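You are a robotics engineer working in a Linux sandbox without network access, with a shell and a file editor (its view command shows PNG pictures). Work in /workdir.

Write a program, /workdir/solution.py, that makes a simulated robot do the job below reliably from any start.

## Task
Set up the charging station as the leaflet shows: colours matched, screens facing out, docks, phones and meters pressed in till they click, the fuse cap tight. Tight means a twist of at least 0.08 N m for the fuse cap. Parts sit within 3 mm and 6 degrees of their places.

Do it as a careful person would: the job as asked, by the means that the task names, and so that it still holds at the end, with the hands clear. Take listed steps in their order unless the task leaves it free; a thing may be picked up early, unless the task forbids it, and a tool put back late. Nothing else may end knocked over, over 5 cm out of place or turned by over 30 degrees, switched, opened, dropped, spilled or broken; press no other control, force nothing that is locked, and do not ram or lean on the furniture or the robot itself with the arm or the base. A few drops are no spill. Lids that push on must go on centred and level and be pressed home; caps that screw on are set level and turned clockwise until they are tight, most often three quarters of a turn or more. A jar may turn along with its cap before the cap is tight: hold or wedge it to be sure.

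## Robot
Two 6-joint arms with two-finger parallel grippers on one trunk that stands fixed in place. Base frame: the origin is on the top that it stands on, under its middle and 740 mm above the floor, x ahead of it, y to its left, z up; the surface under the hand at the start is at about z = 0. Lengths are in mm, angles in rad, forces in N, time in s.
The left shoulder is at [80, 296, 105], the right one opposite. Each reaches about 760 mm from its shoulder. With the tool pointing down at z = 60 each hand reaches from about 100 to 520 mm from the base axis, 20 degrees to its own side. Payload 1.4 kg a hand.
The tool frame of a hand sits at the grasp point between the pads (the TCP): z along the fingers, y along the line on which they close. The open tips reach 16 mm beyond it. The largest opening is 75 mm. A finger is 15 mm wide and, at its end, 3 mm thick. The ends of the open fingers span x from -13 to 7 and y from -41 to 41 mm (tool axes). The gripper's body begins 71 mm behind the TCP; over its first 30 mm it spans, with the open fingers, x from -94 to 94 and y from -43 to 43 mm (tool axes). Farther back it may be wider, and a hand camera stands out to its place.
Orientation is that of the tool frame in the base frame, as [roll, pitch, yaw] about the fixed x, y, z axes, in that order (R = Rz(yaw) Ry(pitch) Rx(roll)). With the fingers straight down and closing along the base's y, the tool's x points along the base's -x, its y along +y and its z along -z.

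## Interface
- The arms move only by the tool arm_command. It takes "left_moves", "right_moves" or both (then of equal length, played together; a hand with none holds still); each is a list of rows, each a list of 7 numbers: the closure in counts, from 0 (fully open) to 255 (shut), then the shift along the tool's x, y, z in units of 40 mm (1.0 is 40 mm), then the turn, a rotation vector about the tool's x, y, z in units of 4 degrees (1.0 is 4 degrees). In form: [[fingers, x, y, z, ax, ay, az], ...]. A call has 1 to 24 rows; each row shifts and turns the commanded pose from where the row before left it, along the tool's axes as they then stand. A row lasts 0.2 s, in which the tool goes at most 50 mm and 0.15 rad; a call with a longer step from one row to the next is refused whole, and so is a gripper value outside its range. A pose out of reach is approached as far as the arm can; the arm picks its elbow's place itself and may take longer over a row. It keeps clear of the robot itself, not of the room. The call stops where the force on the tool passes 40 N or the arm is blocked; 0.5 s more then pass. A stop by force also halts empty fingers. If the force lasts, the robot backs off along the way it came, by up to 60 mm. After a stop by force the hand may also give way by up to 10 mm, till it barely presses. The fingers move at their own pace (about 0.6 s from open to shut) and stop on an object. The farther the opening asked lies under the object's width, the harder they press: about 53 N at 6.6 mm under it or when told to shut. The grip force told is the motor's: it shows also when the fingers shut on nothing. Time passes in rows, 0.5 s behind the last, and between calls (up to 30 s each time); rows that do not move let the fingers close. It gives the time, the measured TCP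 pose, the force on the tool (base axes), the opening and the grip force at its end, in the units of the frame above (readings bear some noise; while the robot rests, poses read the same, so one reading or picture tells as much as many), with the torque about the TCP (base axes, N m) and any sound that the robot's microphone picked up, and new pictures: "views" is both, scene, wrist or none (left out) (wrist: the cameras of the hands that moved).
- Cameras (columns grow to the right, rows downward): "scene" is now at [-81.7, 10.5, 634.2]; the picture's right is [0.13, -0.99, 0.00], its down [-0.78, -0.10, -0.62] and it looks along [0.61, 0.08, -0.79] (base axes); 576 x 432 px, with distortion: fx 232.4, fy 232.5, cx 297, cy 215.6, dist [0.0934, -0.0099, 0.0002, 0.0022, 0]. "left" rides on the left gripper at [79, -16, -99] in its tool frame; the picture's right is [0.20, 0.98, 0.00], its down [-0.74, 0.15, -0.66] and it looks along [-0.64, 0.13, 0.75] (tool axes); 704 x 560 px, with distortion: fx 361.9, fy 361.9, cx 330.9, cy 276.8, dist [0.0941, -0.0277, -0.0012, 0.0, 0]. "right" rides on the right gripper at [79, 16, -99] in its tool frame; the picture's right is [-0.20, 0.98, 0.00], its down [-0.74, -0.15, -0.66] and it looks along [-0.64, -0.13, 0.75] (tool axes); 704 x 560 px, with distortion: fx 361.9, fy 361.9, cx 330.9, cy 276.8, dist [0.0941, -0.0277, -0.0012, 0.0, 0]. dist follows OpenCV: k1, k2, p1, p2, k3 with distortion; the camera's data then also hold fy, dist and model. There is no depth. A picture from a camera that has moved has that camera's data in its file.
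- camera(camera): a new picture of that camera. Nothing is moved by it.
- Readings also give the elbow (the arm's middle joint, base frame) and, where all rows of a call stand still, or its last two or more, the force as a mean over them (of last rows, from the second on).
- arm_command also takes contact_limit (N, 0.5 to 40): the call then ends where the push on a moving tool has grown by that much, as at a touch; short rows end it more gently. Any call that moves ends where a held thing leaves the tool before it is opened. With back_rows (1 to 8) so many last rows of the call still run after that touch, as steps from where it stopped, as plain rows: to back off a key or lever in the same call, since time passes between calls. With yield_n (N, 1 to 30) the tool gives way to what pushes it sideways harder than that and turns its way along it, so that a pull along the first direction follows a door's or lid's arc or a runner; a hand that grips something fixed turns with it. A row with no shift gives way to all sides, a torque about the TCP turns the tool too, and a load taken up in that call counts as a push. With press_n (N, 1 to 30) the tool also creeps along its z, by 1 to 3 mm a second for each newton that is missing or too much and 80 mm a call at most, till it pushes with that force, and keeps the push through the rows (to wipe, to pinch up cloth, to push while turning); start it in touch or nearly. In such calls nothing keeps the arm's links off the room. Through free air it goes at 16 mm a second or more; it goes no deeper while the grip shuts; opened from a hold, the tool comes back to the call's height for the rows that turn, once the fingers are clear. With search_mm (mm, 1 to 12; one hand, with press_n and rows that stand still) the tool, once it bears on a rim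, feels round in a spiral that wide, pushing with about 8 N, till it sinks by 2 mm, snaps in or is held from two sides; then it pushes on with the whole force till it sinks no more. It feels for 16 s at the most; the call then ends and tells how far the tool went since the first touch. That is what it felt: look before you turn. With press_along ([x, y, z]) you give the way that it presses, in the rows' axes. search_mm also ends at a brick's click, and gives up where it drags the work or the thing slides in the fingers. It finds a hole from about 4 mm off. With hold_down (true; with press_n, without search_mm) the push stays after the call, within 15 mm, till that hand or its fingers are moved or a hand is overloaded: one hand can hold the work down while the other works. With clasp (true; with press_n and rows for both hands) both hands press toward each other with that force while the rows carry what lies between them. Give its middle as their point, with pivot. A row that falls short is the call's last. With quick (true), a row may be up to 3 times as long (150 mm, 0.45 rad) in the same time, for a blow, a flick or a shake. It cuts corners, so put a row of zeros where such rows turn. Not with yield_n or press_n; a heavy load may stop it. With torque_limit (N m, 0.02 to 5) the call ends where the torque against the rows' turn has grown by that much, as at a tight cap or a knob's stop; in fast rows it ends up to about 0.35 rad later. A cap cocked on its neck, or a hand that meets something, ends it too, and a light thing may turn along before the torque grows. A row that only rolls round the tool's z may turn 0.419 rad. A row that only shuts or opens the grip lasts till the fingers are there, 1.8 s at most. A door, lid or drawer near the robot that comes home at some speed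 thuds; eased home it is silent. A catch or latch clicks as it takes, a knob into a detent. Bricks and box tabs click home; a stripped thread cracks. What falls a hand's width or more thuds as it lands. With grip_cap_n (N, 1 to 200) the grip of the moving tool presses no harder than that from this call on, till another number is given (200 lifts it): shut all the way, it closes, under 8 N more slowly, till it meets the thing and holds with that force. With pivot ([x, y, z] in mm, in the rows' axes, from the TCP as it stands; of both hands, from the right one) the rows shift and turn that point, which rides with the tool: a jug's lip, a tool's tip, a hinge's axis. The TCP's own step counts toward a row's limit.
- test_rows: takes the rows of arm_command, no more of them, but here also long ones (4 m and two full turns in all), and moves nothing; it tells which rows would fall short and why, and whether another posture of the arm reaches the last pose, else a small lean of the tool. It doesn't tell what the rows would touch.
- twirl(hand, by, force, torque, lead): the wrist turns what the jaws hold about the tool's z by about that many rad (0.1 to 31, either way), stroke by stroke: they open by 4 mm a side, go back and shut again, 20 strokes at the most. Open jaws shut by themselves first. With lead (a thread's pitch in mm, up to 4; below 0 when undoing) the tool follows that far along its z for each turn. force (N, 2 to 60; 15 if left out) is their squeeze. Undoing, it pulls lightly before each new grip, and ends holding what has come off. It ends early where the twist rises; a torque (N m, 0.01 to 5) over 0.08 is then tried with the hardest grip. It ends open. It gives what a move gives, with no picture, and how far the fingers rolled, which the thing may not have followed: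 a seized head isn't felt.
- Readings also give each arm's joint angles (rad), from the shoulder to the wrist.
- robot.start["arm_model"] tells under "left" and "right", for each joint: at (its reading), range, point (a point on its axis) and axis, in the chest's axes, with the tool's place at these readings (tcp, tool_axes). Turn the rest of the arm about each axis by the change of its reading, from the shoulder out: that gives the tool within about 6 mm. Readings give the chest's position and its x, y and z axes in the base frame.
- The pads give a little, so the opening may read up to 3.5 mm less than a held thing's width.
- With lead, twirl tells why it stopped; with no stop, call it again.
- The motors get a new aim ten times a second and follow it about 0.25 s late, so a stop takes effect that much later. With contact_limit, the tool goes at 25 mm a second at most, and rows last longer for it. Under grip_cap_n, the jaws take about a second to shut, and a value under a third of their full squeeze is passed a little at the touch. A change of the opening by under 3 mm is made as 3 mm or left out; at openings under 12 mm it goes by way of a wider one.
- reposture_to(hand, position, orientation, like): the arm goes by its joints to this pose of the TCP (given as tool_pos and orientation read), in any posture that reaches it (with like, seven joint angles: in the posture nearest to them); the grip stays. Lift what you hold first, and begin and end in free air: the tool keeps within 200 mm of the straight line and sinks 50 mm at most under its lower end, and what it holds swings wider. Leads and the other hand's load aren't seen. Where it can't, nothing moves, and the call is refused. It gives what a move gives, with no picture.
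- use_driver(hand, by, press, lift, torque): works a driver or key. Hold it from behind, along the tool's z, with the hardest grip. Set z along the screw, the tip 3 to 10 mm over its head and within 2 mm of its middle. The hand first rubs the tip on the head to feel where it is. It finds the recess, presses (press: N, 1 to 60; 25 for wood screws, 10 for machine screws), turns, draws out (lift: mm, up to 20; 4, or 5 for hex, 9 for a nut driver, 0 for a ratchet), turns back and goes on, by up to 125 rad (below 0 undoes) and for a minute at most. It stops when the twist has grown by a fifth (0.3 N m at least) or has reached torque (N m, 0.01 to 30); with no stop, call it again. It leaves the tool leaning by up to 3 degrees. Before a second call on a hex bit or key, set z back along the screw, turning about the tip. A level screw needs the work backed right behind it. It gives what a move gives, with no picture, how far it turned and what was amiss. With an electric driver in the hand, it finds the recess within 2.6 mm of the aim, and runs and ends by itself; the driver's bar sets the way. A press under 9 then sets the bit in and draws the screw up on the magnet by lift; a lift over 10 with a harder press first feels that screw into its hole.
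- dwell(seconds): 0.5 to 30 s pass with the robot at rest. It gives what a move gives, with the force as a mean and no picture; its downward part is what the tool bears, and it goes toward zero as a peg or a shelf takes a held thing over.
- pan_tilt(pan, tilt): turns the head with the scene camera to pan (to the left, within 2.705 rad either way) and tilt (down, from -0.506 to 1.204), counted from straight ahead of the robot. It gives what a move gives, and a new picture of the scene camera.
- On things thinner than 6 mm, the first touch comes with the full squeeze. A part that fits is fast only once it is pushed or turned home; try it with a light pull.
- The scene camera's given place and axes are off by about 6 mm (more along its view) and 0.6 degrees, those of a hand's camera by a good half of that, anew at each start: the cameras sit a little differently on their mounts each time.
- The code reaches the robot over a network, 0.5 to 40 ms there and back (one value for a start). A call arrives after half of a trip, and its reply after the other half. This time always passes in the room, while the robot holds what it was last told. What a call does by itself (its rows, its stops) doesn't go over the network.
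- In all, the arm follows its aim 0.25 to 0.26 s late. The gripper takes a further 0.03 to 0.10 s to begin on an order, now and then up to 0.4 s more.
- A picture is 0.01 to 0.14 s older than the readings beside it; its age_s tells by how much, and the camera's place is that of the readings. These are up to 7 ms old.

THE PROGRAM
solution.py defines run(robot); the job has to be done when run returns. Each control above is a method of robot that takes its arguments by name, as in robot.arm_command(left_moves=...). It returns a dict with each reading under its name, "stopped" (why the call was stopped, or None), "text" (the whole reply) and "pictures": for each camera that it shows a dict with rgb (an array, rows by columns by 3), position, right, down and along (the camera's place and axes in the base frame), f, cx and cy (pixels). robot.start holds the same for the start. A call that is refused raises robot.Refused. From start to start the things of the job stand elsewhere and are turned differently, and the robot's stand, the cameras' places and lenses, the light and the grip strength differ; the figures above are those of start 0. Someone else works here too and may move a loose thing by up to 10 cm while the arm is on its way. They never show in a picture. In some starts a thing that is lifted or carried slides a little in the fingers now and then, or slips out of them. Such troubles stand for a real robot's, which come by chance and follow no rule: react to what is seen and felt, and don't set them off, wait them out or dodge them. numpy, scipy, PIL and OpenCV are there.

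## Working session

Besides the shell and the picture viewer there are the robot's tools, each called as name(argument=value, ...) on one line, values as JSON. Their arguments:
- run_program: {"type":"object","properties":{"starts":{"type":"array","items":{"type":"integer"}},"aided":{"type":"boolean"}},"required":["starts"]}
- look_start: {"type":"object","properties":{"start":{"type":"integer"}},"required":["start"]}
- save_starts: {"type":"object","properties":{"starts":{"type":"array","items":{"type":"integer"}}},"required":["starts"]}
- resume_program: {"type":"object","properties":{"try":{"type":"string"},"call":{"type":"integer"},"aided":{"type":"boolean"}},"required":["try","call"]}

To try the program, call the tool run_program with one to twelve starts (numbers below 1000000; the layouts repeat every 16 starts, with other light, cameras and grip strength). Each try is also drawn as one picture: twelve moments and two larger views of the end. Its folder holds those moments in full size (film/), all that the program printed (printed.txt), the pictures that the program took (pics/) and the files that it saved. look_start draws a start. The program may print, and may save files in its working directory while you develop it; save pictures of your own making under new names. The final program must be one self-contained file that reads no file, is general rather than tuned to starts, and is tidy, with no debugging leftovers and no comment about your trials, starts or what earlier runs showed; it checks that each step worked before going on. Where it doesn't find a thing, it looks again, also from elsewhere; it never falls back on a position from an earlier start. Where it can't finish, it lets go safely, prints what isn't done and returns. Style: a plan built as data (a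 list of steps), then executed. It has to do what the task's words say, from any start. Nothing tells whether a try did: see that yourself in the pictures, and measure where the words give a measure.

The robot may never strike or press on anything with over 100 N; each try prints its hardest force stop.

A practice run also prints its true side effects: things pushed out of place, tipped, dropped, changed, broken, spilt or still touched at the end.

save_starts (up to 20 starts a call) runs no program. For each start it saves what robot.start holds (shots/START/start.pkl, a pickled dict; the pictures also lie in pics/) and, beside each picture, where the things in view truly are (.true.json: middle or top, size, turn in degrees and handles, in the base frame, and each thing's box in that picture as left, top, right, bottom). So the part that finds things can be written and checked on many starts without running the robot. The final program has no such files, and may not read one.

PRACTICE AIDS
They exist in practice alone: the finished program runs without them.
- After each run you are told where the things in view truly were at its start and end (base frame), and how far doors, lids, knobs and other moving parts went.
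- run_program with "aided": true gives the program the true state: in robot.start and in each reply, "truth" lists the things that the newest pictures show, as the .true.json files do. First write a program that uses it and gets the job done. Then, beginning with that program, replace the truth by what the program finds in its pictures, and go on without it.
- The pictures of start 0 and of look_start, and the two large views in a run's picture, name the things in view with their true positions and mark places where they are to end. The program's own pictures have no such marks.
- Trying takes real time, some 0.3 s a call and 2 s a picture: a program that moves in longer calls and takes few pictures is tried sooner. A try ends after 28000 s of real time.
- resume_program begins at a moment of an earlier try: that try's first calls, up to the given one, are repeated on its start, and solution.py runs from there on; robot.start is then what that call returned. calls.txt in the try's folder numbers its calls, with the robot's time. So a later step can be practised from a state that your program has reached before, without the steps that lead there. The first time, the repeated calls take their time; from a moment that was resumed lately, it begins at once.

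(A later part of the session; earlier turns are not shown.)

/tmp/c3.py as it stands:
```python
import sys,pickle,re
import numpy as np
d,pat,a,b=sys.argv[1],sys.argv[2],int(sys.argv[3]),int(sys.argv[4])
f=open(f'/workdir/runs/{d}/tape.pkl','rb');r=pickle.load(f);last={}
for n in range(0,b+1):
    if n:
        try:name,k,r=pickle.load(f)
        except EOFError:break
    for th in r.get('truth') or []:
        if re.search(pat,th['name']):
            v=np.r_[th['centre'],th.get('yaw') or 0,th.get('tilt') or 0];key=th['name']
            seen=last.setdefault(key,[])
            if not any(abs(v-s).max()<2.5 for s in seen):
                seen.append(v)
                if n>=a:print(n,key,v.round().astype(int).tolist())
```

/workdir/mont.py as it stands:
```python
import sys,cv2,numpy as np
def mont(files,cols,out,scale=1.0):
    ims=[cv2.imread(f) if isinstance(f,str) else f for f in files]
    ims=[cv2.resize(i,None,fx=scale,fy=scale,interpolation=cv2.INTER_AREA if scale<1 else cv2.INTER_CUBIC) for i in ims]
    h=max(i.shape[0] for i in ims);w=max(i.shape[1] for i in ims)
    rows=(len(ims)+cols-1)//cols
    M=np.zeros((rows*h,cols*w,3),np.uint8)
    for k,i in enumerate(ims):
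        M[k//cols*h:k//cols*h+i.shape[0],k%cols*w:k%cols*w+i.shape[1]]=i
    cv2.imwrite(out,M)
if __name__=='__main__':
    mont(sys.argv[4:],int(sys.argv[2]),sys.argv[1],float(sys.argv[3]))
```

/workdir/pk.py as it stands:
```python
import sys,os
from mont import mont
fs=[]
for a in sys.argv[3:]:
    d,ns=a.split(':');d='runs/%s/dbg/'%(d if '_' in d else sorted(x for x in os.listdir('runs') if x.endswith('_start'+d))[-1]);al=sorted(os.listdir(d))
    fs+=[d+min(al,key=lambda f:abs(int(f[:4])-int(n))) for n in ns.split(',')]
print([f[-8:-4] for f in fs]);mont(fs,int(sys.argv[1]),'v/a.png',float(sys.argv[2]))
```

run_program(starts=[119,130,131,133,134,136,137,138,139,140,141,142], aided=true)

```text
start 119: the program ran to its end; ended at 1058 s after 623 calls; force stops 0; side effects: none; picture: runs/035_start119/film.png
truly, at the start (base frame, mm): back rest middle [374.0, -179.0, 51.0], turned -60.0 degrees; back rest middle [413.0, -158.0, 51.0], turned -60.0 degrees; back rest middle [451.0, -136.0, 51.0], turned -60.0 degrees; back rest middle [489.0, -114.0, 51.0], turned -60.0 degrees; red dock middle [345.0, 387.0, 15.0], turned -166.0 degrees; red phone middle [415.0, 499.0, 70.0], turned -86.0 degrees; plug-in meter middle [223.0, 112.0, 41.0], turned -77.0 degrees; yellow dock middle [269.0, 304.0, 15.0], turned -172.0 degrees; yellow phone middle [518.0, 507.0, 70.0], turned -86.0 degrees; plug-in meter middle [234.0, 66.0, 41.0], turned -77.0 degrees; green dock middle [300.0, 191.0, 15.0], turned 137.0 degrees; green phone middle [363.0, 495.0, 70.0], turned -86.0 degrees; plug-in meter middle [245.0, 19.0, 41.0], turned -77.0 degrees; blue dock middle [327.0, 74.0, 15.0], turned 93.0 degrees; blue phone middle [466.0, 503.0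, 70.0], turned -86.0 degrees; plug-in meter middle [257.0, -28.0, 41.0], turned -77.0 degrees
truly, at the end (base frame, mm): back rest middle [459.0, 310.0, 59.0], turned -90.0 degrees; back rest middle [461.0, 232.0, 59.0], turned -90.0 degrees; back rest middle [460.0, 154.0, 59.0], turned -90.0 degrees; back rest middle [460.0, 76.0, 59.0], turned -90.0 degrees; red dock middle [440.0, 310.0, 41.0], turned -90.0 degrees; red phone middle [450.0, 310.0, 110.0], turned -90.0 degrees; plug-in meter middle [384.0, 154.0, 57.0], turned -90.0 degrees; yellow dock middle [440.0, 232.0, 41.0], turned -90.0 degrees; yellow phone middle [450.0, 232.0, 110.0], turned -90.0 degrees; plug-in meter middle [384.0, 76.0, 57.0], turned -90.0 degrees; green dock middle [440.0, 154.0, 41.0], turned -90.0 degrees; green phone middle [450.0, 154.0, 110.0], turned -90.0 degrees; plug-in meter middle [384.0, 310.0, 57.0], turned -90.0 degrees; blue dock middle [440.0, 76.0, 41.0], turned -90.0 degrees; blue phone middle [450.0, 76.0, 110.0], turned -90.0 degrees; plug-in meter middle [384.0, 232.0, 57.0], turned -90.0 degrees
done
clock 1058 calls 623 cpu 61

start 130: the program ran to its end; ended at 1192 s after 694 calls; force stops 0; side effects: none; picture: runs/035_start130/film.png
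truly, at the start (base frame, mm): back rest middle [341.0, -222.0, 51.0], turned -105.0 degrees; back rest middle [384.0, -233.0, 51.0], turned -105.0 degrees; back rest middle [426.0, -244.0, 51.0], turned -105.0 degrees; back rest middle [469.0, -255.0, 51.0], turned -105.0 degrees; red dock middle [275.0, -136.0, 15.0], turned -139.0 degrees; red phone middle [432.0, 392.0, 70.0], turned -78.0 degrees; plug-in meter middle [167.0, -33.0, 41.0], turned -77.0 degrees; yellow dock middle [317.0, 302.0, 15.0], turned -75.0 degrees; yellow phone middle [533.0, 414.0, 70.0], turned -78.0 degrees; plug-in meter middle [178.0, -80.0, 41.0], turned -77.0 degrees; green dock middle [159.0, 158.0, 15.0], turned -7.0 degrees; green phone middle [381.0, 381.0, 70.0], turned -78.0 degrees; plug-in meter middle [189.0, -126.0, 41.0], turned -77.0 degrees; blue dock middle [99.0, 143.0, 13.0], turned 158.0 degrees; blue phone middle [482.0, 403.0, 70.0], turned -78.0 degrees; plug-in meter middle [200.0, -173.0, 41.0], turned -77.0 degrees
truly, at the end (base frame, mm): back rest middle [410.0, -24.0, 59.0], turned -90.0 degrees; red dock middle [390.0, 210.0, 41.0], turned -90.0 degrees; red phone middle [400.0, 210.0, 110.0], turned -90.0 degrees; plug-in meter middle [334.0, -24.0, 57.0], turned -90.0 degrees; yellow dock middle [390.0, 132.0, 41.0], turned -90.0 degrees; yellow phone middle [400.0, 132.0, 110.0], turned -90.0 degrees; plug-in meter middle [334.0, 210.0, 57.0], turned -91.0 degrees; green dock middle [390.0, 54.0, 41.0], turned -90.0 degrees; green phone middle [400.0, 54.0, 110.0], turned -90.0 degrees; plug-in meter middle [334.0, 132.0, 57.0], turned -90.0 degrees; blue dock middle [390.0, -24.0, 41.0], turned -90.0 degrees; blue phone middle [400.0, -24.0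, 110.0], turned -89.0 degrees; plug-in meter middle [334.0, 54.0, 57.0], turned -90.0 degrees; fuse cap middle [390.0, -88.0, 50.0], turned 176.0 degrees; meter holder middle [189.0, -126.0, 11.0], turned -76.0 degrees; back rest holder middle [405.0, -239.0, 14.0], turned -104.0 degrees
there is no free way for the hand; trying another way
done
clock 1192 calls 694 cpu 77

start 131: the program ran to its end; ended at 1143 s after 684 calls; force stops 0; side effects: none; picture: runs/035_start131/film.png
truly, at the start (base frame, mm): back rest middle [375.0, -260.0, 51.0], turned -91.0 degrees; back rest middle [419.0, -261.0, 51.0], turned -91.0 degrees; back rest middle [463.0, -262.0, 51.0], turned -91.0 degrees; back rest middle [507.0, -262.0, 51.0], turned -91.0 degrees; red dock middle [200.0, 158.0, 14.0], turned -149.0 degrees; red phone middle [322.0, 382.0, 70.0], turned -73.0 degrees; plug-in meter middle [282.0, 2.0, 41.0], turned -81.0 degrees; yellow dock middle [212.0, 5.0, 15.0], turned 89.0 degrees; yellow phone middle [422.0, 414.0, 70.0], turned -73.0 degrees; plug-in meter middle [290.0, -45.0, 41.0], turned -81.0 degrees; green dock middle [511.0, 110.0, 15.0], turned 2.0 degrees; green phone middle [273.0, 367.0, 70.0], turned -73.0 degrees; plug-in meter middle [298.0, -93.0, 41.0], turned -81.0 degrees; blue dock middle [296.0, 140.0, 15.0], turned 0.0 degrees; blue phone middle [372.0, 398.0, 70.0], turned -73.0 degrees; plug-in meter middle [306.0, -140.0, 41.0], turned -81.0 degrees
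truly, at the end (base frame, mm): back rest middle [459.0, 210.0, 59.0], turned -90.0 degrees; back rest middle [460.0, 132.0, 59.0], turned -90.0 degrees; back rest middle [459.0, 54.0, 59.0], turned -90.0 degrees; back rest middle [460.0, -24.0, 59.0], turned -90.0 degrees; red dock middle [440.0, 210.0, 41.0], turned -90.0 degrees; red phone middle [450.0, 210.0, 110.0], turned -90.0 degrees; plug-in meter middle [384.0, 210.0, 57.0], turned -90.0 degrees; yellow dock middle [440.0, 132.0, 41.0], turned -90.0 degrees; yellow phone middle [450.0, 132.0, 110.0], turned -90.0 degrees; plug-in meter middle [384.0, 132.0, 57.0], turned -90.0 degrees; green dock middle [440.0, 54.0, 41.0], turned -90.0 degrees; green phone middle [450.0, 54.0, 110.0], turned -90.0 degrees; plug-in meter middle [384.0, 54.0, 57.0], turned -90.0 degrees; blue dock middle [440.0, -24.0, 41.0], turned -89.0 degrees; blue phone middle [450.0, -24.0, 110.0], turned -90.0 degrees; plug-in meter middle [384.0, -24.0, 57.0], turned -90.0 degrees
the yellow dock: the yellow dock slipped out of the hand
LOST yellow dock [255. 106.  58.] #340
the blue dock: the blue dock was not where it had been
done
clock 1143 calls 684 cpu 78

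start 133: the program ran to its end; ended at 1057 s after 623 calls; force stops 1, the hardest at 43 N; side effects: none; picture: runs/035_start133/film.png
truly, at the start (base frame, mm): back rest middle [419.0, -289.0, 51.0], turned -88.0 degrees; back rest middle [463.0, -288.0, 51.0], turned -88.0 degrees; back rest middle [507.0, -286.0, 51.0], turned -88.0 degrees; back rest middle [551.0, -285.0, 51.0], turned -88.0 degrees; fuse middle [246.0, -284.0, 24.0], turned -112.0 degrees; red dock middle [157.0, 0.0, 13.0], turned 86.0 degrees; red phone middle [432.0, 301.0, 70.0], turned -92.0 degrees; plug-in meter middle [319.0, -106.0, 41.0], turned -112.0 degrees; yellow dock middle [121.0, 197.0, 13.0], turned 54.0 degrees; yellow phone middle [535.0, 299.0, 70.0], turned -92.0 degrees; plug-in meter middle [301.0, -150.0, 41.0], turned -112.0 degrees; green dock middle [312.0, 180.0, 15.0], turned -134.0 degrees; green phone middle [379.0, 303.0, 70.0], turned -92.0 degrees; plug-in meter middle [282.0, -195.0, 41.0], turned -112.0 degrees; blue dock middle [243.0, 160.0, 15.0], turned -82.0 degrees; blue phone middle [483.0, 300.0, 70.0], turned -92.0 degrees
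truly, at the end (base frame, mm): back rest middle [460.0, 160.0, 59.0], turned -90.0 degrees; back rest middle [460.0, 82.0, 59.0], turned -90.0 degrees; back rest middle [460.0, 4.0, 59.0], turned -90.0 degrees; back rest middle [460.0, -74.0, 59.0], turned -90.0 degrees; red dock middle [440.0, 160.0, 41.0], turned -91.0 degrees; red phone middle [450.0, 160.0, 110.0], turned -90.0 degrees; plug-in meter middle [384.0, 160.0, 57.0], turned -89.0 degrees; yellow dock middle [440.0, 82.0, 41.0], turned -90.0 degrees; yellow phone middle [450.0, 82.0, 110.0], turned -90.0 degrees; plug-in meter middle [384.0, 82.0, 57.0], turned -90.0 degrees; green dock middle [440.0, 4.0, 41.0], turned -90.0 degrees; green phone middle [450.0, 4.0, 110.0], turned -90.0 degrees; plug-in meter middle [384.0, 4.0, 57.0], turned -90.0 degrees; blue dock middle [440.0, -74.0, 41.0], turned -90.0 degrees; blue phone middle [450.0, -74.0, 110.0], turned -89.0 degrees; plug-in meter middle [384.0, -74.0, 57.0], turned -90.0 degrees
the red bay's back rest: the back rest slipped out of the hand
LOST back rest [ 413. -288.   37.] #134
done
clock 1057 calls 623 cpu 64

start 134: the program ran to its end; ended at 1008 s after 605 calls; force stops 0; side effects: none; picture: runs/035_start134/film.png
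truly, at the start (base frame, mm): back rest middle [361.0, -229.0, 51.0], turned -76.0 degrees; back rest middle [403.0, -218.0, 51.0], turned -76.0 degrees; back rest middle [446.0, -208.0, 51.0], turned -76.0 degrees; back rest middle [489.0, -198.0, 51.0], turned -76.0 degrees; red dock middle [158.0, 90.0, 13.0], turned -114.0 degrees; red phone middle [335.0, 340.0, 71.0], turned -73.0 degrees; plug-in meter middle [261.0, 0.0, 41.0], turned -95.0 degrees; yellow dock middle [302.0, 131.0, 15.0], turned 38.0 degrees; yellow phone middle [437.0, 369.0, 70.0], turned -71.0 degrees; plug-in meter middle [257.0, -48.0, 41.0], turned -95.0 degrees; green dock middle [236.0, 166.0, 15.0], turned 109.0 degrees; green phone middle [287.0, 320.0, 70.0], turned -72.0 degrees; plug-in meter middle [252.0, -96.0, 41.0], turned -95.0 degrees; blue dock middle [204.0, 244.0, 15.0], turned 126.0 degrees; blue phone middle [387.0, 353.0, 70.0], turned -73.0 degrees; plug-in meter middle [248.0, -144.0, 41.0], turned -95.0 degrees
truly, at the end (base frame, mm): back rest middle [460.0, 210.0, 59.0], turned -90.0 degrees; back rest middle [460.0, 132.0, 59.0], turned -90.0 degrees; back rest middle [460.0, 54.0, 59.0], turned -91.0 degrees; back rest middle [461.0, -24.0, 59.0], turned -90.0 degrees; red dock middle [440.0, 210.0, 41.0], turned -90.0 degrees; red phone middle [450.0, 210.0, 110.0], turned -90.0 degrees; plug-in meter middle [384.0, 210.0, 57.0], turned -90.0 degrees; yellow dock middle [440.0, 132.0, 41.0], turned -90.0 degrees; yellow phone middle [450.0, 132.0, 110.0], turned -90.0 degrees; plug-in meter middle [384.0, 132.0, 57.0], turned -90.0 degrees; green dock middle [440.0, 54.0, 41.0], turned -90.0 degrees; green phone middle [450.0, 54.0, 110.0], turned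 -90.0 degrees; plug-in meter middle [384.0, 54.0, 57.0], turned -91.0 degrees; blue dock middle [440.0, -24.0, 41.0], turned -90.0 degrees; blue phone middle [450.0, -24.0, 110.0], turned -90.0 degrees; plug-in meter middle [384.0, -24.0, 57.0], turned -90.0 degrees
done
clock 1008 calls 605 cpu 59

start 136: the program ran to its end; ended at 1058 s after 633 calls; force stops 0; side effects: none; picture: runs/035_start136/film.png
truly, at the start (base frame, mm): back rest middle [354.0, -257.0, 51.0], turned -94.0 degrees; back rest middle [398.0, -260.0, 51.0], turned -94.0 degrees; back rest middle [441.0, -263.0, 51.0], turned -94.0 degrees; back rest middle [485.0, -266.0, 51.0], turned -94.0 degrees; red dock middle [486.0, -163.0, 15.0], turned -179.0 degrees; red phone middle [392.0, 394.0, 70.0], turned -63.0 degrees; plug-in meter middle [216.0, -46.0, 41.0], turned -69.0 degrees; yellow dock middle [245.0, 152.0, 15.0], turned 177.0 degrees; yellow phone middle [484.0, 442.0, 70.0], turned -63.0 degrees; plug-in meter middle [233.0, -91.0, 41.0], turned -69.0 degrees; green dock middle [266.0, 298.0, 15.0], turned 103.0 degrees; green phone middle [345.0, 371.0, 70.0], turned -63.0 degrees; plug-in meter middle [250.0, -135.0, 41.0], turned -69.0 degrees; blue dock middle [230.0, 367.0, 15.0], turned 177.0 degrees; blue phone middle [438.0, 418.0, 70.0], turned -63.0 degrees; plug-in meter middle [268.0, -180.0, 41.0], turned -69.0 degrees
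truly, at the end (base frame, mm): back rest middle [410.0, 210.0, 59.0], turned -90.0 degrees; back rest middle [410.0, 132.0, 59.0], turned -90.0 degrees; back rest middle [411.0, 54.0, 59.0], turned -90.0 degrees; back rest middle [410.0, -24.0, 59.0], turned -90.0 degrees; red dock middle [390.0, 210.0, 41.0], turned -90.0 degrees; red phone middle [400.0, 210.0, 110.0], turned -89.0 degrees; plug-in meter middle [334.0, 210.0, 57.0], turned -91.0 degrees; yellow dock middle [390.0, 132.0, 41.0], turned -90.0 degrees; yellow phone middle [400.0, 132.0, 110.0], turned -90.0 degrees; plug-in meter middle [334.0, 132.0, 57.0], turned -90.0 degrees; green dock middle [390.0, 54.0, 41.0], turned -90.0 degrees; green phone middle [400.0, 54.0, 110.0], turned -90.0 degrees; plug-in meter middle [334.0, 54.0, 57.0], turned -89.0 degrees; blue dock middle [390.0, -24.0, 41.0], turned -90.0 degrees; blue phone middle [400.0, -24.0, 110.0], turned -90.0 degrees; plug-in meter middle [334.0, -24.0, 57.0], turned -90.0 degrees
done
clock 1058 calls 633 cpu 66

start 137: the program ran to its end; ended at 1053 s after 613 calls; force stops 0; side effects: none; picture: runs/035_start137/film.png
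truly, at the start (base frame, mm): back rest middle [422.0, -314.0, 51.0], turned -88.0 degrees; back rest middle [468.0, -312.0, 51.0], turned -88.0 degrees; back rest middle [512.0, -310.0, 51.0], turned -88.0 degrees; back rest middle [556.0, -309.0, 51.0], turned -88.0 degrees; red dock middle [368.0, 201.0, 15.0], turned -136.0 degrees; red phone middle [377.0, 307.0, 70.0], turned -75.0 degrees; plug-in meter middle [236.0, -129.0, 41.0], turned -74.0 degrees; yellow dock middle [264.0, 167.0, 15.0], turned 27.0 degrees; yellow phone middle [477.0, 334.0, 70.0], turned -75.0 degrees; plug-in meter middle [248.0, -175.0, 41.0], turned -74.0 degrees; green dock middle [89.0, 77.0, 13.0], turned 109.0 degrees; green phone middle [326.0, 293.0, 70.0], turned -75.0 degrees; plug-in meter middle [261.0, -221.0, 41.0], turned -74.0 degrees; blue dock middle [308.0, 42.0, 15.0], turned 159.0 degrees; blue phone middle [427.0, 320.0, 70.0], turned -75.0 degrees; plug-in meter middle [274.0, -268.0, 41.0], turned -74.0 degrees
truly, at the end (base frame, mm): back rest middle [459.0, -46.0, 59.0], turned -90.0 degrees; back rest middle [460.0, -124.0, 59.0], turned -90.0 degrees; red dock middle [440.0, 110.0, 41.0], turned -90.0 degrees; red phone middle [450.0, 110.0, 110.0], turned -89.0 degrees; plug-in meter middle [384.0, 110.0, 57.0], turned -89.0 degrees; yellow dock middle [440.0, 32.0, 41.0], turned -89.0 degrees; yellow phone middle [450.0, 32.0, 110.0], turned -90.0 degrees; plug-in meter middle [384.0, 32.0, 57.0], turned -89.0 degrees; green dock middle [440.0, -46.0, 41.0], turned -90.0 degrees; green phone middle [450.0, -46.0, 110.0], turned -90.0 degrees; plug-in meter middle [384.0, -124.0, 57.0], turned -90.0 degrees; blue dock middle [440.0, -124.0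, 41.0], turned -91.0 degrees; blue phone middle [450.0, -124.0, 110.0], turned -91.0 degrees; plug-in meter middle [384.0, -46.0, 57.0], turned -90.0 degrees; fuse cap middle [440.0, -188.0, 50.0], turned -39.0 degrees; meter holder middle [260.0, -222.0, 11.0], turned -74.0 degrees
done
clock 1053 calls 613 cpu 59

start 138: the program ran to its end; ended at 976 s after 573 calls; force stops 0; side effects: none; picture: runs/035_start138/film.png
truly, at the start (base frame, mm): back rest middle [459.0, -368.0, 51.0], turned -58.0 degrees; back rest middle [496.0, -345.0, 51.0], turned -58.0 degrees; back rest middle [534.0, -321.0, 51.0], turned -58.0 degrees; back rest middle [571.0, -298.0, 51.0], turned -58.0 degrees; fuse middle [341.0, -269.0, 24.0], turned -63.0 degrees; red dock middle [264.0, 41.0, 15.0], turned -91.0 degrees; red phone middle [332.0, 294.0, 70.0], turned -98.0 degrees; plug-in meter middle [255.0, -98.0, 41.0], turned -63.0 degrees; yellow dock middle [324.0, 40.0, 15.0], turned -9.0 degrees; yellow phone middle [431.0, 280.0, 70.0], turned -98.0 degrees; plug-in meter middle [276.0, -141.0, 41.0], turned -63.0 degrees; green dock middle [216.0, -357.0, 15.0], turned -101.0 degrees; green phone middle [282.0, 301.0, 70.0], turned -98.0 degrees; plug-in meter middle [298.0, -184.0, 41.0], turned -63.0 degrees; blue dock middle [281.0, 175.0, 15.0], turned -120.0 degrees; blue phone middle [384.0, 287.0, 70.0], turned -98.0 degrees
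truly, at the end (base frame, mm): back rest middle [460.0, 32.0, 59.0], turned -90.0 degrees; back rest middle [460.0, -46.0, 59.0], turned -90.0 degrees; back rest middle [460.0, -124.0, 59.0], turned -91.0 degrees; red dock middle [440.0, 110.0, 41.0], turned -90.0 degrees; red phone middle [450.0, 110.0, 110.0], turned -90.0 degrees; plug-in meter middle [384.0, -124.0, 57.0], turned -90.0 degrees; yellow dock middle [440.0, 32.0, 41.0], turned -90.0 degrees; yellow phone middle [450.0, 32.0, 110.0], turned -90.0 degrees; plug-in meter middle [384.0, -46.0, 57.0], turned -90.0 degrees; green dock middle [440.0, -46.0, 41.0], turned -89.0 degrees; green phone middle [450.0, -46.0, 110.0], turned -90.0 degrees; plug-in meter middle [384.0, 32.0, 57.0], turned -90.0 degrees; blue dock middle [440.0, -124.0, 41.0], turned -89.0 degrees; blue phone middle [450.0, -124.0, 110.0], turned -89.0 degrees; plug-in meter middle [384.0, 110.0, 57.0], turned -90.0 degrees; fuse cap middle [440.0, -188.0, 50.0], turned -39.0 degrees
done
clock 976 calls 573 cpu 60

start 139: the program ran to its end; ended at 1002 s after 597 calls; force stops 0; side effects: none; picture: runs/035_start139/film.png
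truly, at the start (base frame, mm): back rest middle [410.0, -258.0, 51.0], turned -80.0 degrees; back rest middle [453.0, -250.0, 51.0], turned -80.0 degrees; back rest middle [497.0, -242.0, 51.0], turned -80.0 degrees; back rest middle [540.0, -235.0, 51.0], turned -80.0 degrees; red dock middle [379.0, -150.0, 15.0], turned 93.0 degrees; red phone middle [428.0, 400.0, 70.0], turned -86.0 degrees; plug-in meter middle [272.0, -61.0, 41.0], turned -83.0 degrees; yellow dock middle [138.0, 1.0, 13.0], turned -64.0 degrees; yellow phone middle [532.0, 406.0, 70.0], turned -86.0 degrees; plug-in meter middle [277.0, -109.0, 41.0], turned -83.0 degrees; green dock middle [321.0, 225.0, 15.0], turned 175.0 degrees; green phone middle [376.0, 396.0, 70.0], turned -86.0 degrees; plug-in meter middle [283.0, -156.0, 41.0], turned -83.0 degrees; blue dock middle [272.0, 103.0, 15.0], turned 131.0 degrees; blue phone middle [480.0, 403.0, 70.0], turned -86.0 degrees; plug-in meter middle [289.0, -204.0, 41.0], turned -83.0 degrees
truly, at the end (base frame, mm): back rest middle [460.0, 210.0, 59.0], turned -90.0 degrees; back rest middle [460.0, 132.0, 59.0], turned -90.0 degrees; back rest middle [459.0, 54.0, 59.0], turned -90.0 degrees; back rest middle [459.0, -24.0, 59.0], turned -90.0 degrees; red dock middle [440.0, 210.0, 41.0], turned -90.0 degrees; red phone middle [450.0, 210.0, 110.0], turned -90.0 degrees; plug-in meter middle [384.0, 210.0, 57.0], turned -90.0 degrees; yellow dock middle [440.0, 132.0, 41.0], turned -90.0 degrees; yellow phone middle [450.0, 132.0, 110.0], turned -90.0 degrees; plug-in meter middle [384.0, 132.0, 57.0], turned -90.0 degrees; green dock middle [440.0, 54.0, 41.0], turned -90.0 degrees; green phone middle [450.0, 54.0, 110.0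], turned -90.0 degrees; plug-in meter middle [384.0, 54.0, 57.0], turned -89.0 degrees; blue dock middle [440.0, -24.0, 41.0], turned -89.0 degrees; blue phone middle [450.0, -24.0, 110.0], turned -89.0 degrees; plug-in meter middle [384.0, -24.0, 57.0], turned -89.0 degrees
done
clock 1002 calls 597 cpu 58

start 140: the program ran to its end; ended at 1060 s after 622 calls; force stops 0; side effects: none; picture: runs/035_start140/film.png
truly, at the start (base frame, mm): back rest middle [409.0, -231.0, 51.0], turned -102.0 degrees; back rest middle [452.0, -239.0, 51.0], turned -102.0 degrees; back rest middle [495.0, -248.0, 51.0], turned -102.0 degrees; back rest middle [538.0, -257.0, 51.0], turned -102.0 degrees; red dock middle [509.0, -72.0, 15.0], turned -76.0 degrees; red phone middle [367.0, 367.0, 70.0], turned -83.0 degrees; plug-in meter middle [255.0, 23.0, 41.0], turned -84.0 degrees; yellow dock middle [243.0, 264.0, 15.0], turned 126.0 degrees; yellow phone middle [470.0, 380.0, 70.0], turned -83.0 degrees; plug-in meter middle [261.0, -25.0, 41.0], turned -84.0 degrees; green dock middle [113.0, -2.0, 13.0], turned 135.0 degrees; green phone middle [315.0, 360.0, 70.0], turned -83.0 degrees; plug-in meter middle [266.0, -72.0, 41.0], turned -84.0 degrees; blue dock middle [199.0, 177.0, 14.0], turned 50.0 degrees; blue phone middle [418.0, 373.0, 70.0], turned -83.0 degrees; plug-in meter middle [271.0, -120.0, 41.0], turned -84.0 degrees
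truly, at the end (base frame, mm): back rest middle [460.0, 210.0, 59.0], turned -90.0 degrees; back rest middle [460.0, 132.0, 59.0], turned -90.0 degrees; back rest middle [459.0, 54.0, 59.0], turned -90.0 degrees; back rest middle [460.0, -24.0, 59.0], turned -90.0 degrees; red dock middle [440.0, 210.0, 41.0], turned -90.0 degrees; red phone middle [450.0, 210.0, 110.0], turned -90.0 degrees; plug-in meter middle [384.0, 210.0, 57.0], turned -90.0 degrees; yellow dock middle [440.0, 132.0, 41.0], turned -90.0 degrees; yellow phone middle [450.0, 132.0, 110.0], turned -90.0 degrees; plug-in meter middle [384.0, 132.0, 57.0], turned -90.0 degrees; green dock middle [440.0, 54.0, 41.0], turned -90.0 degrees; green phone middle [450.0, 54.0, 110.0], turned -90.0 degrees; plug-in meter middle [384.0, 54.0, 57.0], turned -91.0 degrees; blue dock middle [440.0, -24.0, 41.0], turned -90.0 degrees; blue phone middle [450.0, -24.0, 110.0], turned -90.0 degrees; plug-in meter middle [384.0, -24.0, 57.0], turned -90.0 degrees
done
clock 1060 calls 622 cpu 74

start 141: the program ran to its end; ended at 954 s after 557 calls; force stops 0; side effects: none; picture: runs/035_start141/film.png
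truly, at the start (base frame, mm): back rest middle [364.0, -305.0, 51.0], turned -127.0 degrees; back rest middle [399.0, -331.0, 51.0], turned -127.0 degrees; back rest middle [434.0, -358.0, 51.0], turned -127.0 degrees; back rest middle [469.0, -384.0, 51.0], turned -127.0 degrees; red dock middle [299.0, 123.0, 15.0], turned 163.0 degrees; red phone middle [464.0, 253.0, 70.0], turned -84.0 degrees; plug-in meter middle [281.0, -100.0, 41.0], turned -97.0 degrees; yellow dock middle [366.0, 370.0, 15.0], turned 7.0 degrees; yellow phone middle [567.0, 265.0, 70.0], turned -83.0 degrees; plug-in meter middle [275.0, -148.0, 41.0], turned -97.0 degrees; green dock middle [171.0, -85.0, 13.0], turned 26.0 degrees; green phone middle [407.0, 247.0, 70.0], turned -84.0 degrees; plug-in meter middle [270.0, -196.0, 41.0], turned -97.0 degrees; blue dock middle [264.0, -41.0, 15.0], turned 29.0 degrees; blue phone middle [515.0, 259.0, 70.0], turned -83.0 degrees; plug-in meter middle [264.0, -243.0, 41.0], turned -97.0 degrees
truly, at the end (base frame, mm): back rest middle [461.0, -46.0, 59.0], turned -90.0 degrees; back rest middle [460.0, 32.0, 59.0], turned -90.0 degrees; back rest middle [460.0, 110.0, 59.0], turned -90.0 degrees; back rest middle [460.0, -124.0, 59.0], turned -90.0 degrees; red dock middle [440.0, 110.0, 41.0], turned -90.0 degrees; red phone middle [450.0, 110.0, 110.0], turned -90.0 degrees; plug-in meter middle [384.0, 110.0, 57.0], turned -90.0 degrees; yellow dock middle [440.0, 32.0, 41.0], turned -90.0 degrees; yellow phone middle [450.0, 32.0, 110.0], turned -90.0 degrees; plug-in meter middle [384.0, -46.0, 57.0], turned -90.0 degrees; green dock middle [440.0, -46.0, 41.0], turned -89.0 degrees; green phone middle [450.0, -46.0, 110.0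], turned -89.0 degrees; plug-in meter middle [384.0, 32.0, 57.0], turned -90.0 degrees; blue dock middle [440.0, -124.0, 41.0], turned -89.0 degrees; blue phone middle [450.0, -124.0, 110.0], turned -91.0 degrees; plug-in meter middle [384.0, -124.0, 57.0], turned -90.0 degrees
the red phone: the red phone was not where it had been
done
clock 954 calls 557 cpu 62

start 142: the program ran to its end; ended at 1085 s after 633 calls; force stops 0; side effects: none; picture: runs/035_start142/film.png
truly, at the start (base frame, mm): back rest middle [436.0, -155.0, 51.0], turned -64.0 degrees; back rest middle [476.0, -136.0, 51.0], turned -64.0 degrees; back rest middle [515.0, -116.0, 51.0], turned -64.0 degrees; back rest middle [555.0, -97.0, 51.0], turned -64.0 degrees; red dock middle [308.0, 533.0, 15.0], turned -25.0 degrees; red phone middle [459.0, 454.0, 70.0], turned -84.0 degrees; plug-in meter middle [264.0, 104.0, 41.0], turned -78.0 degrees; yellow dock middle [154.0, 453.0, 13.0], turned 73.0 degrees; yellow phone middle [562.0, 465.0, 70.0], turned -84.0 degrees; plug-in meter middle [274.0, 57.0, 41.0], turned -78.0 degrees; green dock middle [191.0, 24.0, 13.0], turned -52.0 degrees; green phone middle [407.0, 449.0, 70.0], turned -84.0 degrees; plug-in meter middle [284.0, 10.0, 41.0], turned -78.0 degrees; blue dock middle [256.0, 260.0, 15.0], turned -56.0 degrees; blue phone middle [510.0, 460.0, 70.0], turned -84.0 degrees; plug-in meter middle [293.0, -37.0, 41.0], turned -78.0 degrees
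truly, at the end (base frame, mm): back rest middle [461.0, 310.0, 59.0], turned -90.0 degrees; back rest middle [460.0, 232.0, 59.0], turned -90.0 degrees; back rest middle [461.0, 154.0, 59.0], turned -90.0 degrees; back rest middle [460.0, 76.0, 59.0], turned -90.0 degrees; red dock middle [440.0, 310.0, 41.0], turned -90.0 degrees; red phone middle [450.0, 310.0, 110.0], turned -90.0 degrees; plug-in meter middle [384.0, 310.0, 57.0], turned -90.0 degrees; yellow dock middle [440.0, 232.0, 41.0], turned -90.0 degrees; yellow phone middle [450.0, 232.0, 110.0], turned -90.0 degrees; plug-in meter middle [384.0, 232.0, 57.0], turned -90.0 degrees; green dock middle [440.0, 154.0, 41.0], turned -90.0 degrees; green phone middle [450.0, 154.0, 110.0], turned -89.0 degrees; plug-in meter middle [384.0, 154.0, 57.0], turned -90.0 degrees; blue dock middle [440.0, 76.0, 41.0], turned -90.0 degrees; blue phone middle [450.0, 76.0, 110.0], turned -90.0 degrees; plug-in meter middle [384.0, 76.0, 57.0], turned -90.0 degrees
done
clock 1085 calls 633 cpu 76
```

```bash
cd /workdir && n=$(grep -n "force on the tool passed" runs/035_start133/log.txt | head -1 | cut -d: -f1) && sed -n "$((n-22)),$((n+16))p" runs/035_start133/log.txt | grep -v "fit station" | cut -c1-170; echo ------; n=$(grep -n "no free way" runs/035_start130/log.txt | head -1 | cut -d: -f1); sed -n "$((n-16)),$((n+22))p" runs/035_start130/log.txt | grep -E "ROUTE|TROUBLE|STEP|held|fingers" | cut -c1-200; grep ROUTE runs/035_start130/log.txt | sed -n 1,40p | cut -c1-170 | grep -E "dock"
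```

```text
 678.3 #380     move r 0.2 err [ 0.33 -0.31  0.51] dq [-1. -1. -0. -0. -0. -1.] lag [ -5.  22.  15. -13. -11. -10.] 
 679.6 #381     move r 0.1 err [-0.49 -0.66  0.28] dq [-0.  0. -2.  5.  0. -1.] lag [ -2.  21.  17. -18.  -1.  -1.] 
 679.6 #381    held True 150 0.73 [-0.57  0.19  0.03 -0.05 -0.1   0.41]
 679.6 #381   miss [-0.69 -1.09 15.63 -0.18  0.26  0.13] depth 8.5 F [ 0.6 -0.7  1.4]
 679.6 #381       sight [19. -9. -3.] [-0.66 -1.07  7.13]
 680.7 #382       sight [19. -1. -2.] [0.99 0.18 8.03]
 680.7 #382       sight [32. -4. -2.] [ 0.99  0.18 13.03]
 682.3 #383     lower [-0.13 -0.51 -2.4 ] F [-1.  -0.2  1. ]
 682.3 #383    held True 110 0.81 [-1.64  0.32 -4.44  0.58  4.31  0.94]
 682.3 #383   miss [-1.52 -0.25  1.82 -0.13  5.23  1.02] depth 8.5 F [-1.  -0.2  1. ]
 685.0 #384     move r 0.1 err [-0.67  0.6  -1.62] dq [-1.  2.  2. -2. -6.  1.] lag [  7. -22.  13. -11.  17.  10.] 
 686.1 #385     press 6 [-1.67  0.45 -3.72] F [0.6 0.1 8.5] 
 687.3 #386     press 10 [-3.15  0.39 -5.66] F [ 1.2  0.4 14.1] 
 688.4 #387     press 14 [-4.45 -0.03 -6.96] F [ 0.2 -0.6 18.7] 
 689.5 #388     press 18 [ -7.07  -1.51 -10.22] F [ 0.1 -0.4 22. ] 
 690.7 #389     press 22 [ -8.5   -1.78 -14.76] F [ 1.3  1.6 25.5] 
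 691.8 #390     press 26 [ -9.06  -1.49 -15.67] F [ 2.1  0.9 30. ] 
 693.0 #391     press 30 [ -9.82  -1.62 -16.59] F [ 2.5  1.3 33.9] 
 694.0 #392    TEXT arm_command stopped in row 3 (right hand): the arm was blocked; the commanded pose is now the measured one ['stopped in row 3 (right hand): the arm wa
 694.0 #392     press 34 [-2.11  0.72 -5.13] F [-1.9 -0.1  6.4] stopped in row 3 (right hand): the arm was blocked; the commanded pose is now the measured one
 696.0 #393    TEXT arm_command stopped in row 8 (right hand): the force on the tool passed its limit at 43 N (the readings are from after the stop); the commanded pose i
 696.0 #393     press 38 [-2.1   1.2  -5.04] F [-2.1 -0.6  6.4] stopped in row 8 (right hand): the force on the tool passed its limit at 43 N (the readings are from after
 698.0 #394    TEXT arm_command stopped in row 8 (right hand): the arm was blocked; the commanded pose is now the measured one ['stopped in row 8 (right hand): the arm wa
 698.0 #394     press 33.5 [-2.54  1.21 -5.41] F [-0.8 -0.5  6.1] stopped in row 8 (right hand): the arm was blocked; the commanded pose is now the measured one
 698.8 #396    held True 119 0.82 [-0.66  0.19  0.3  -0.01 -0.01 -0.01]
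 698.8 #396   miss [-0.59  0.53 -1.95  0.5  -0.6   0.26] depth 8.5 F [-0.9 -0.4  1.5]
 700.7 #398     fingers 51.0 51.0 0.0
 702.6 #399     move r 0.17 err [ 0.42  0.18 -0.62] dq [-1. -1.  5. -8. -1.  1.] lag [  7. -18. -20.  21.  13.  10.] 
 702.6 #399    fit blue dock ok 87 0.83 [ 0.38  0.22 -0.54  0.08 -0.12 -0.31]
 702.6 #399 ROUTE blue dock [438.15 -76.13  29.56] -1 [('right', 't32 z25 w40', array([438.05, -76.22]))]
 705.0 #401     move r 1.0 err [ 0.8  -0.06  0.18] dq [-2. -2.  3. -6. -1.  0.] lag [ -4.  22. -18.  19. -10.   1.] 
 705.0 #401    fit blue dock ok 89 0.82 [-0.07  0.14 -0.1  -0.04  0.02 -0.15]
 706.5 #402     move r 0.3 err [1.32 0.28 0.88] dq [-1. -0. -1. -4. -1. -4.] lag [ -5.  21.  16.  -9. -10.  -7.] 
 707.6 #403     move r 0.13 err [0.29 0.31 0.49] dq [-0. -3.  3. -6. -2. -4.] lag [ -6.  24. -19.  -7. -10.  -6.] 
------
 817.4 #463 STEP the blue phone
 817.4 #463 ROUTE blue phone [472.72 412.65   6.15] 14 [('left', 't36 z100 w58', array([399.97, -16.19]))]
 827.4 #469     fingers 0 57.5 50.0
 829.4 #470    held True 493 0.84 [ 0.29  0.2   0.36  0.   -0.47 -0.23]
 830.3 #471 TROUBLE there is no free way for the hand; trying another way
 834.4 #473    held True 493 0.83 [-0.01  0.02  0.03 -0.04 -0.06 -0.01]
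 837.9 #476    held True 495 0.82 [-0.04  0.01  0.07 -0.01 -0.09  0.04]
 839.6 #477    held True 417 0.83 [-0.47 -0.14 -0.47 -0.21  0.89  0.16]
 844.3 #480    held True 380 0.87 [ 0.09 -0.04  0.34  0.03 -0.42 -0.8 ]
 846.1 #482     fingers 69.5 69.5 0.2
 482.3 #262 ROUTE red dock [ 279.92 -133.02    0.75] -48 [('right', 't24 z25 w40', array([247.09,  -1.89])), ('left', 't32 z25 w40', array([385.38, 215.79]))]
 507.0 #276 ROUTE red dock [246.65  -2.7    1.43] 0 [('left', 't32 z25 w40', array([385.38, 216.02]))]
 558.9 #306 ROUTE yellow dock [310.64 307.22   1.94] 17 [('left', 't32 z25 w40', array([387.07, 138.39]))]
 609.7 #338 ROUTE green dock [155.95 160.14   1.69] 84 [('right', 't36 z25 w40', array([388.49,  60.73]))]
 657.7 #367 ROUTE blue dock [ 94.45 142.97   1.46] -111 [('left', 't32 z25 w28', array([296.59, 478.94])), ('left', 't36 z25 w40', array([390.28, -17.28]))]
 690.0 #385 ROUTE blue dock [294.85 480.11   1.42] -1 [('left', 't36 z25 w40', array([389.66, -16.72]))]
```

```bash
cd /workdir && python pk.py 3 0.62 035_start133:381 035_start133:383 035_start133:396 034_start123:292 034_start123:294 034_start123:307 2>&1 | tail -3; python /tmp/c3.py 035_start133 'blue dock' 372 425 2>&1 | head -30 | cut -c1-200;  grep -nE "Heard|heard|fingers|ROUTE|press|miss" runs/035_start133/log.txt | awk -F'#' '{split($2,a," "); if (a[1]>=368 && a[1]<=425) print}' | grep -vE "#38[5-9]|#39[0-4]" | cut -c1-170
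```

```text
['0381', '0383', '0396', '0292', '0294', '0307']
376 blue dock [243, 159, 25, -82, 0]
378 blue dock [427, -74, 87, -90, 0]
380 blue dock [440, -75, 65, -89, 1]
381 blue dock [439, -75, 57, -89, 1]
383 blue dock [440, -74, 48, -89, 1]
384 blue dock [439, -74, 44, -90, 4]
398 blue dock [440, -74, 43, -90, 0]
628: 670.1 #375     fingers 0 39.0 55.6
635: 675.9 #378   miss [-12.1    0.1   45.22  -0.21  -0.48  -0.13] depth 8.5 F [ 2.5  2.8 -0.3]
640: 679.6 #381   miss [-0.69 -1.09 15.63 -0.18  0.26  0.13] depth 8.5 F [ 0.6 -0.7  1.4]
647: 682.3 #383   miss [-1.52 -0.25  1.82 -0.13  5.23  1.02] depth 8.5 F [-1.  -0.2  1. ]
664: 698.8 #396   miss [-0.59  0.53 -1.95  0.5  -0.6   0.26] depth 8.5 F [-0.9 -0.4  1.5]
665: 700.7 #398     fingers 51.0 51.0 0.0
669: 702.6 #399 ROUTE blue dock [438.15 -76.13  29.56] -1 [('right', 't32 z25 w40', array([438.05, -76.22]))]
679: 711.1 #406     fingers 0 39.1 55.9
687: 715.9 #410   miss [-13.43   0.37  44.85  -0.3   -0.49  -0.29] depth 8.5 F [-0.1  0.3 -1.5]
692: 719.7 #413   miss [-0.48 -0.11 16.26  0.03 -0.01 -0.01] depth 8.5 F [0.  1.2 1.1]
699: 722.3 #415   miss [-0.4   0.12  6.68 -0.3   1.04 -0.13] depth 8.5 F [-1.7 -1.3  1. ]
703: 725.9 #416   miss [-1.77  0.42 -2.31  0.15  4.92  0.31] depth 8.5 F [-1.1  0.   0.9]
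705: 729.5 #418     press 6 [-2.46  0.87 -3.15] F [2.3 0.7 6.3] 
706: 730.6 #419     press 10 [-3.61  0.96 -5.14] F [ 0.4  0.5 14.3] 
707: 731.8 #420     press 14 [-5.22  0.31 -6.66] F [ 0.1 -0.1 17.8] 
708: 732.9 #421     press 18 [-7.54 -0.62 -9.81] F [ 0.2  1.  22.1] 
709: 734.1 #422     press 22 [ -9.17  -1.25 -14.67] F [ 1.5  1.9 25. ] 
710: 735.2 #423     press 26 [ -9.82  -1.51 -15.4 ] F [ 1.6  1.8 29.8] 
711: 736.4 #424     press 30 [-10.33  -1.58 -16.47] F [ 1.1  3.  34.2] 
712: 737.4 #425    TEXT arm_command stopped in row 3 (right hand): the arm was blocked; the commanded pose is now the measured one ['heard: snap', 'stopped in row 3 (righ
713: 737.4 #425     press 34 [-2.75  1.49 -6.55] F [2.3 2.7 1.9] stopped in row 3 (right hand): the arm was blocked; the commanded pose is now the measured one
```

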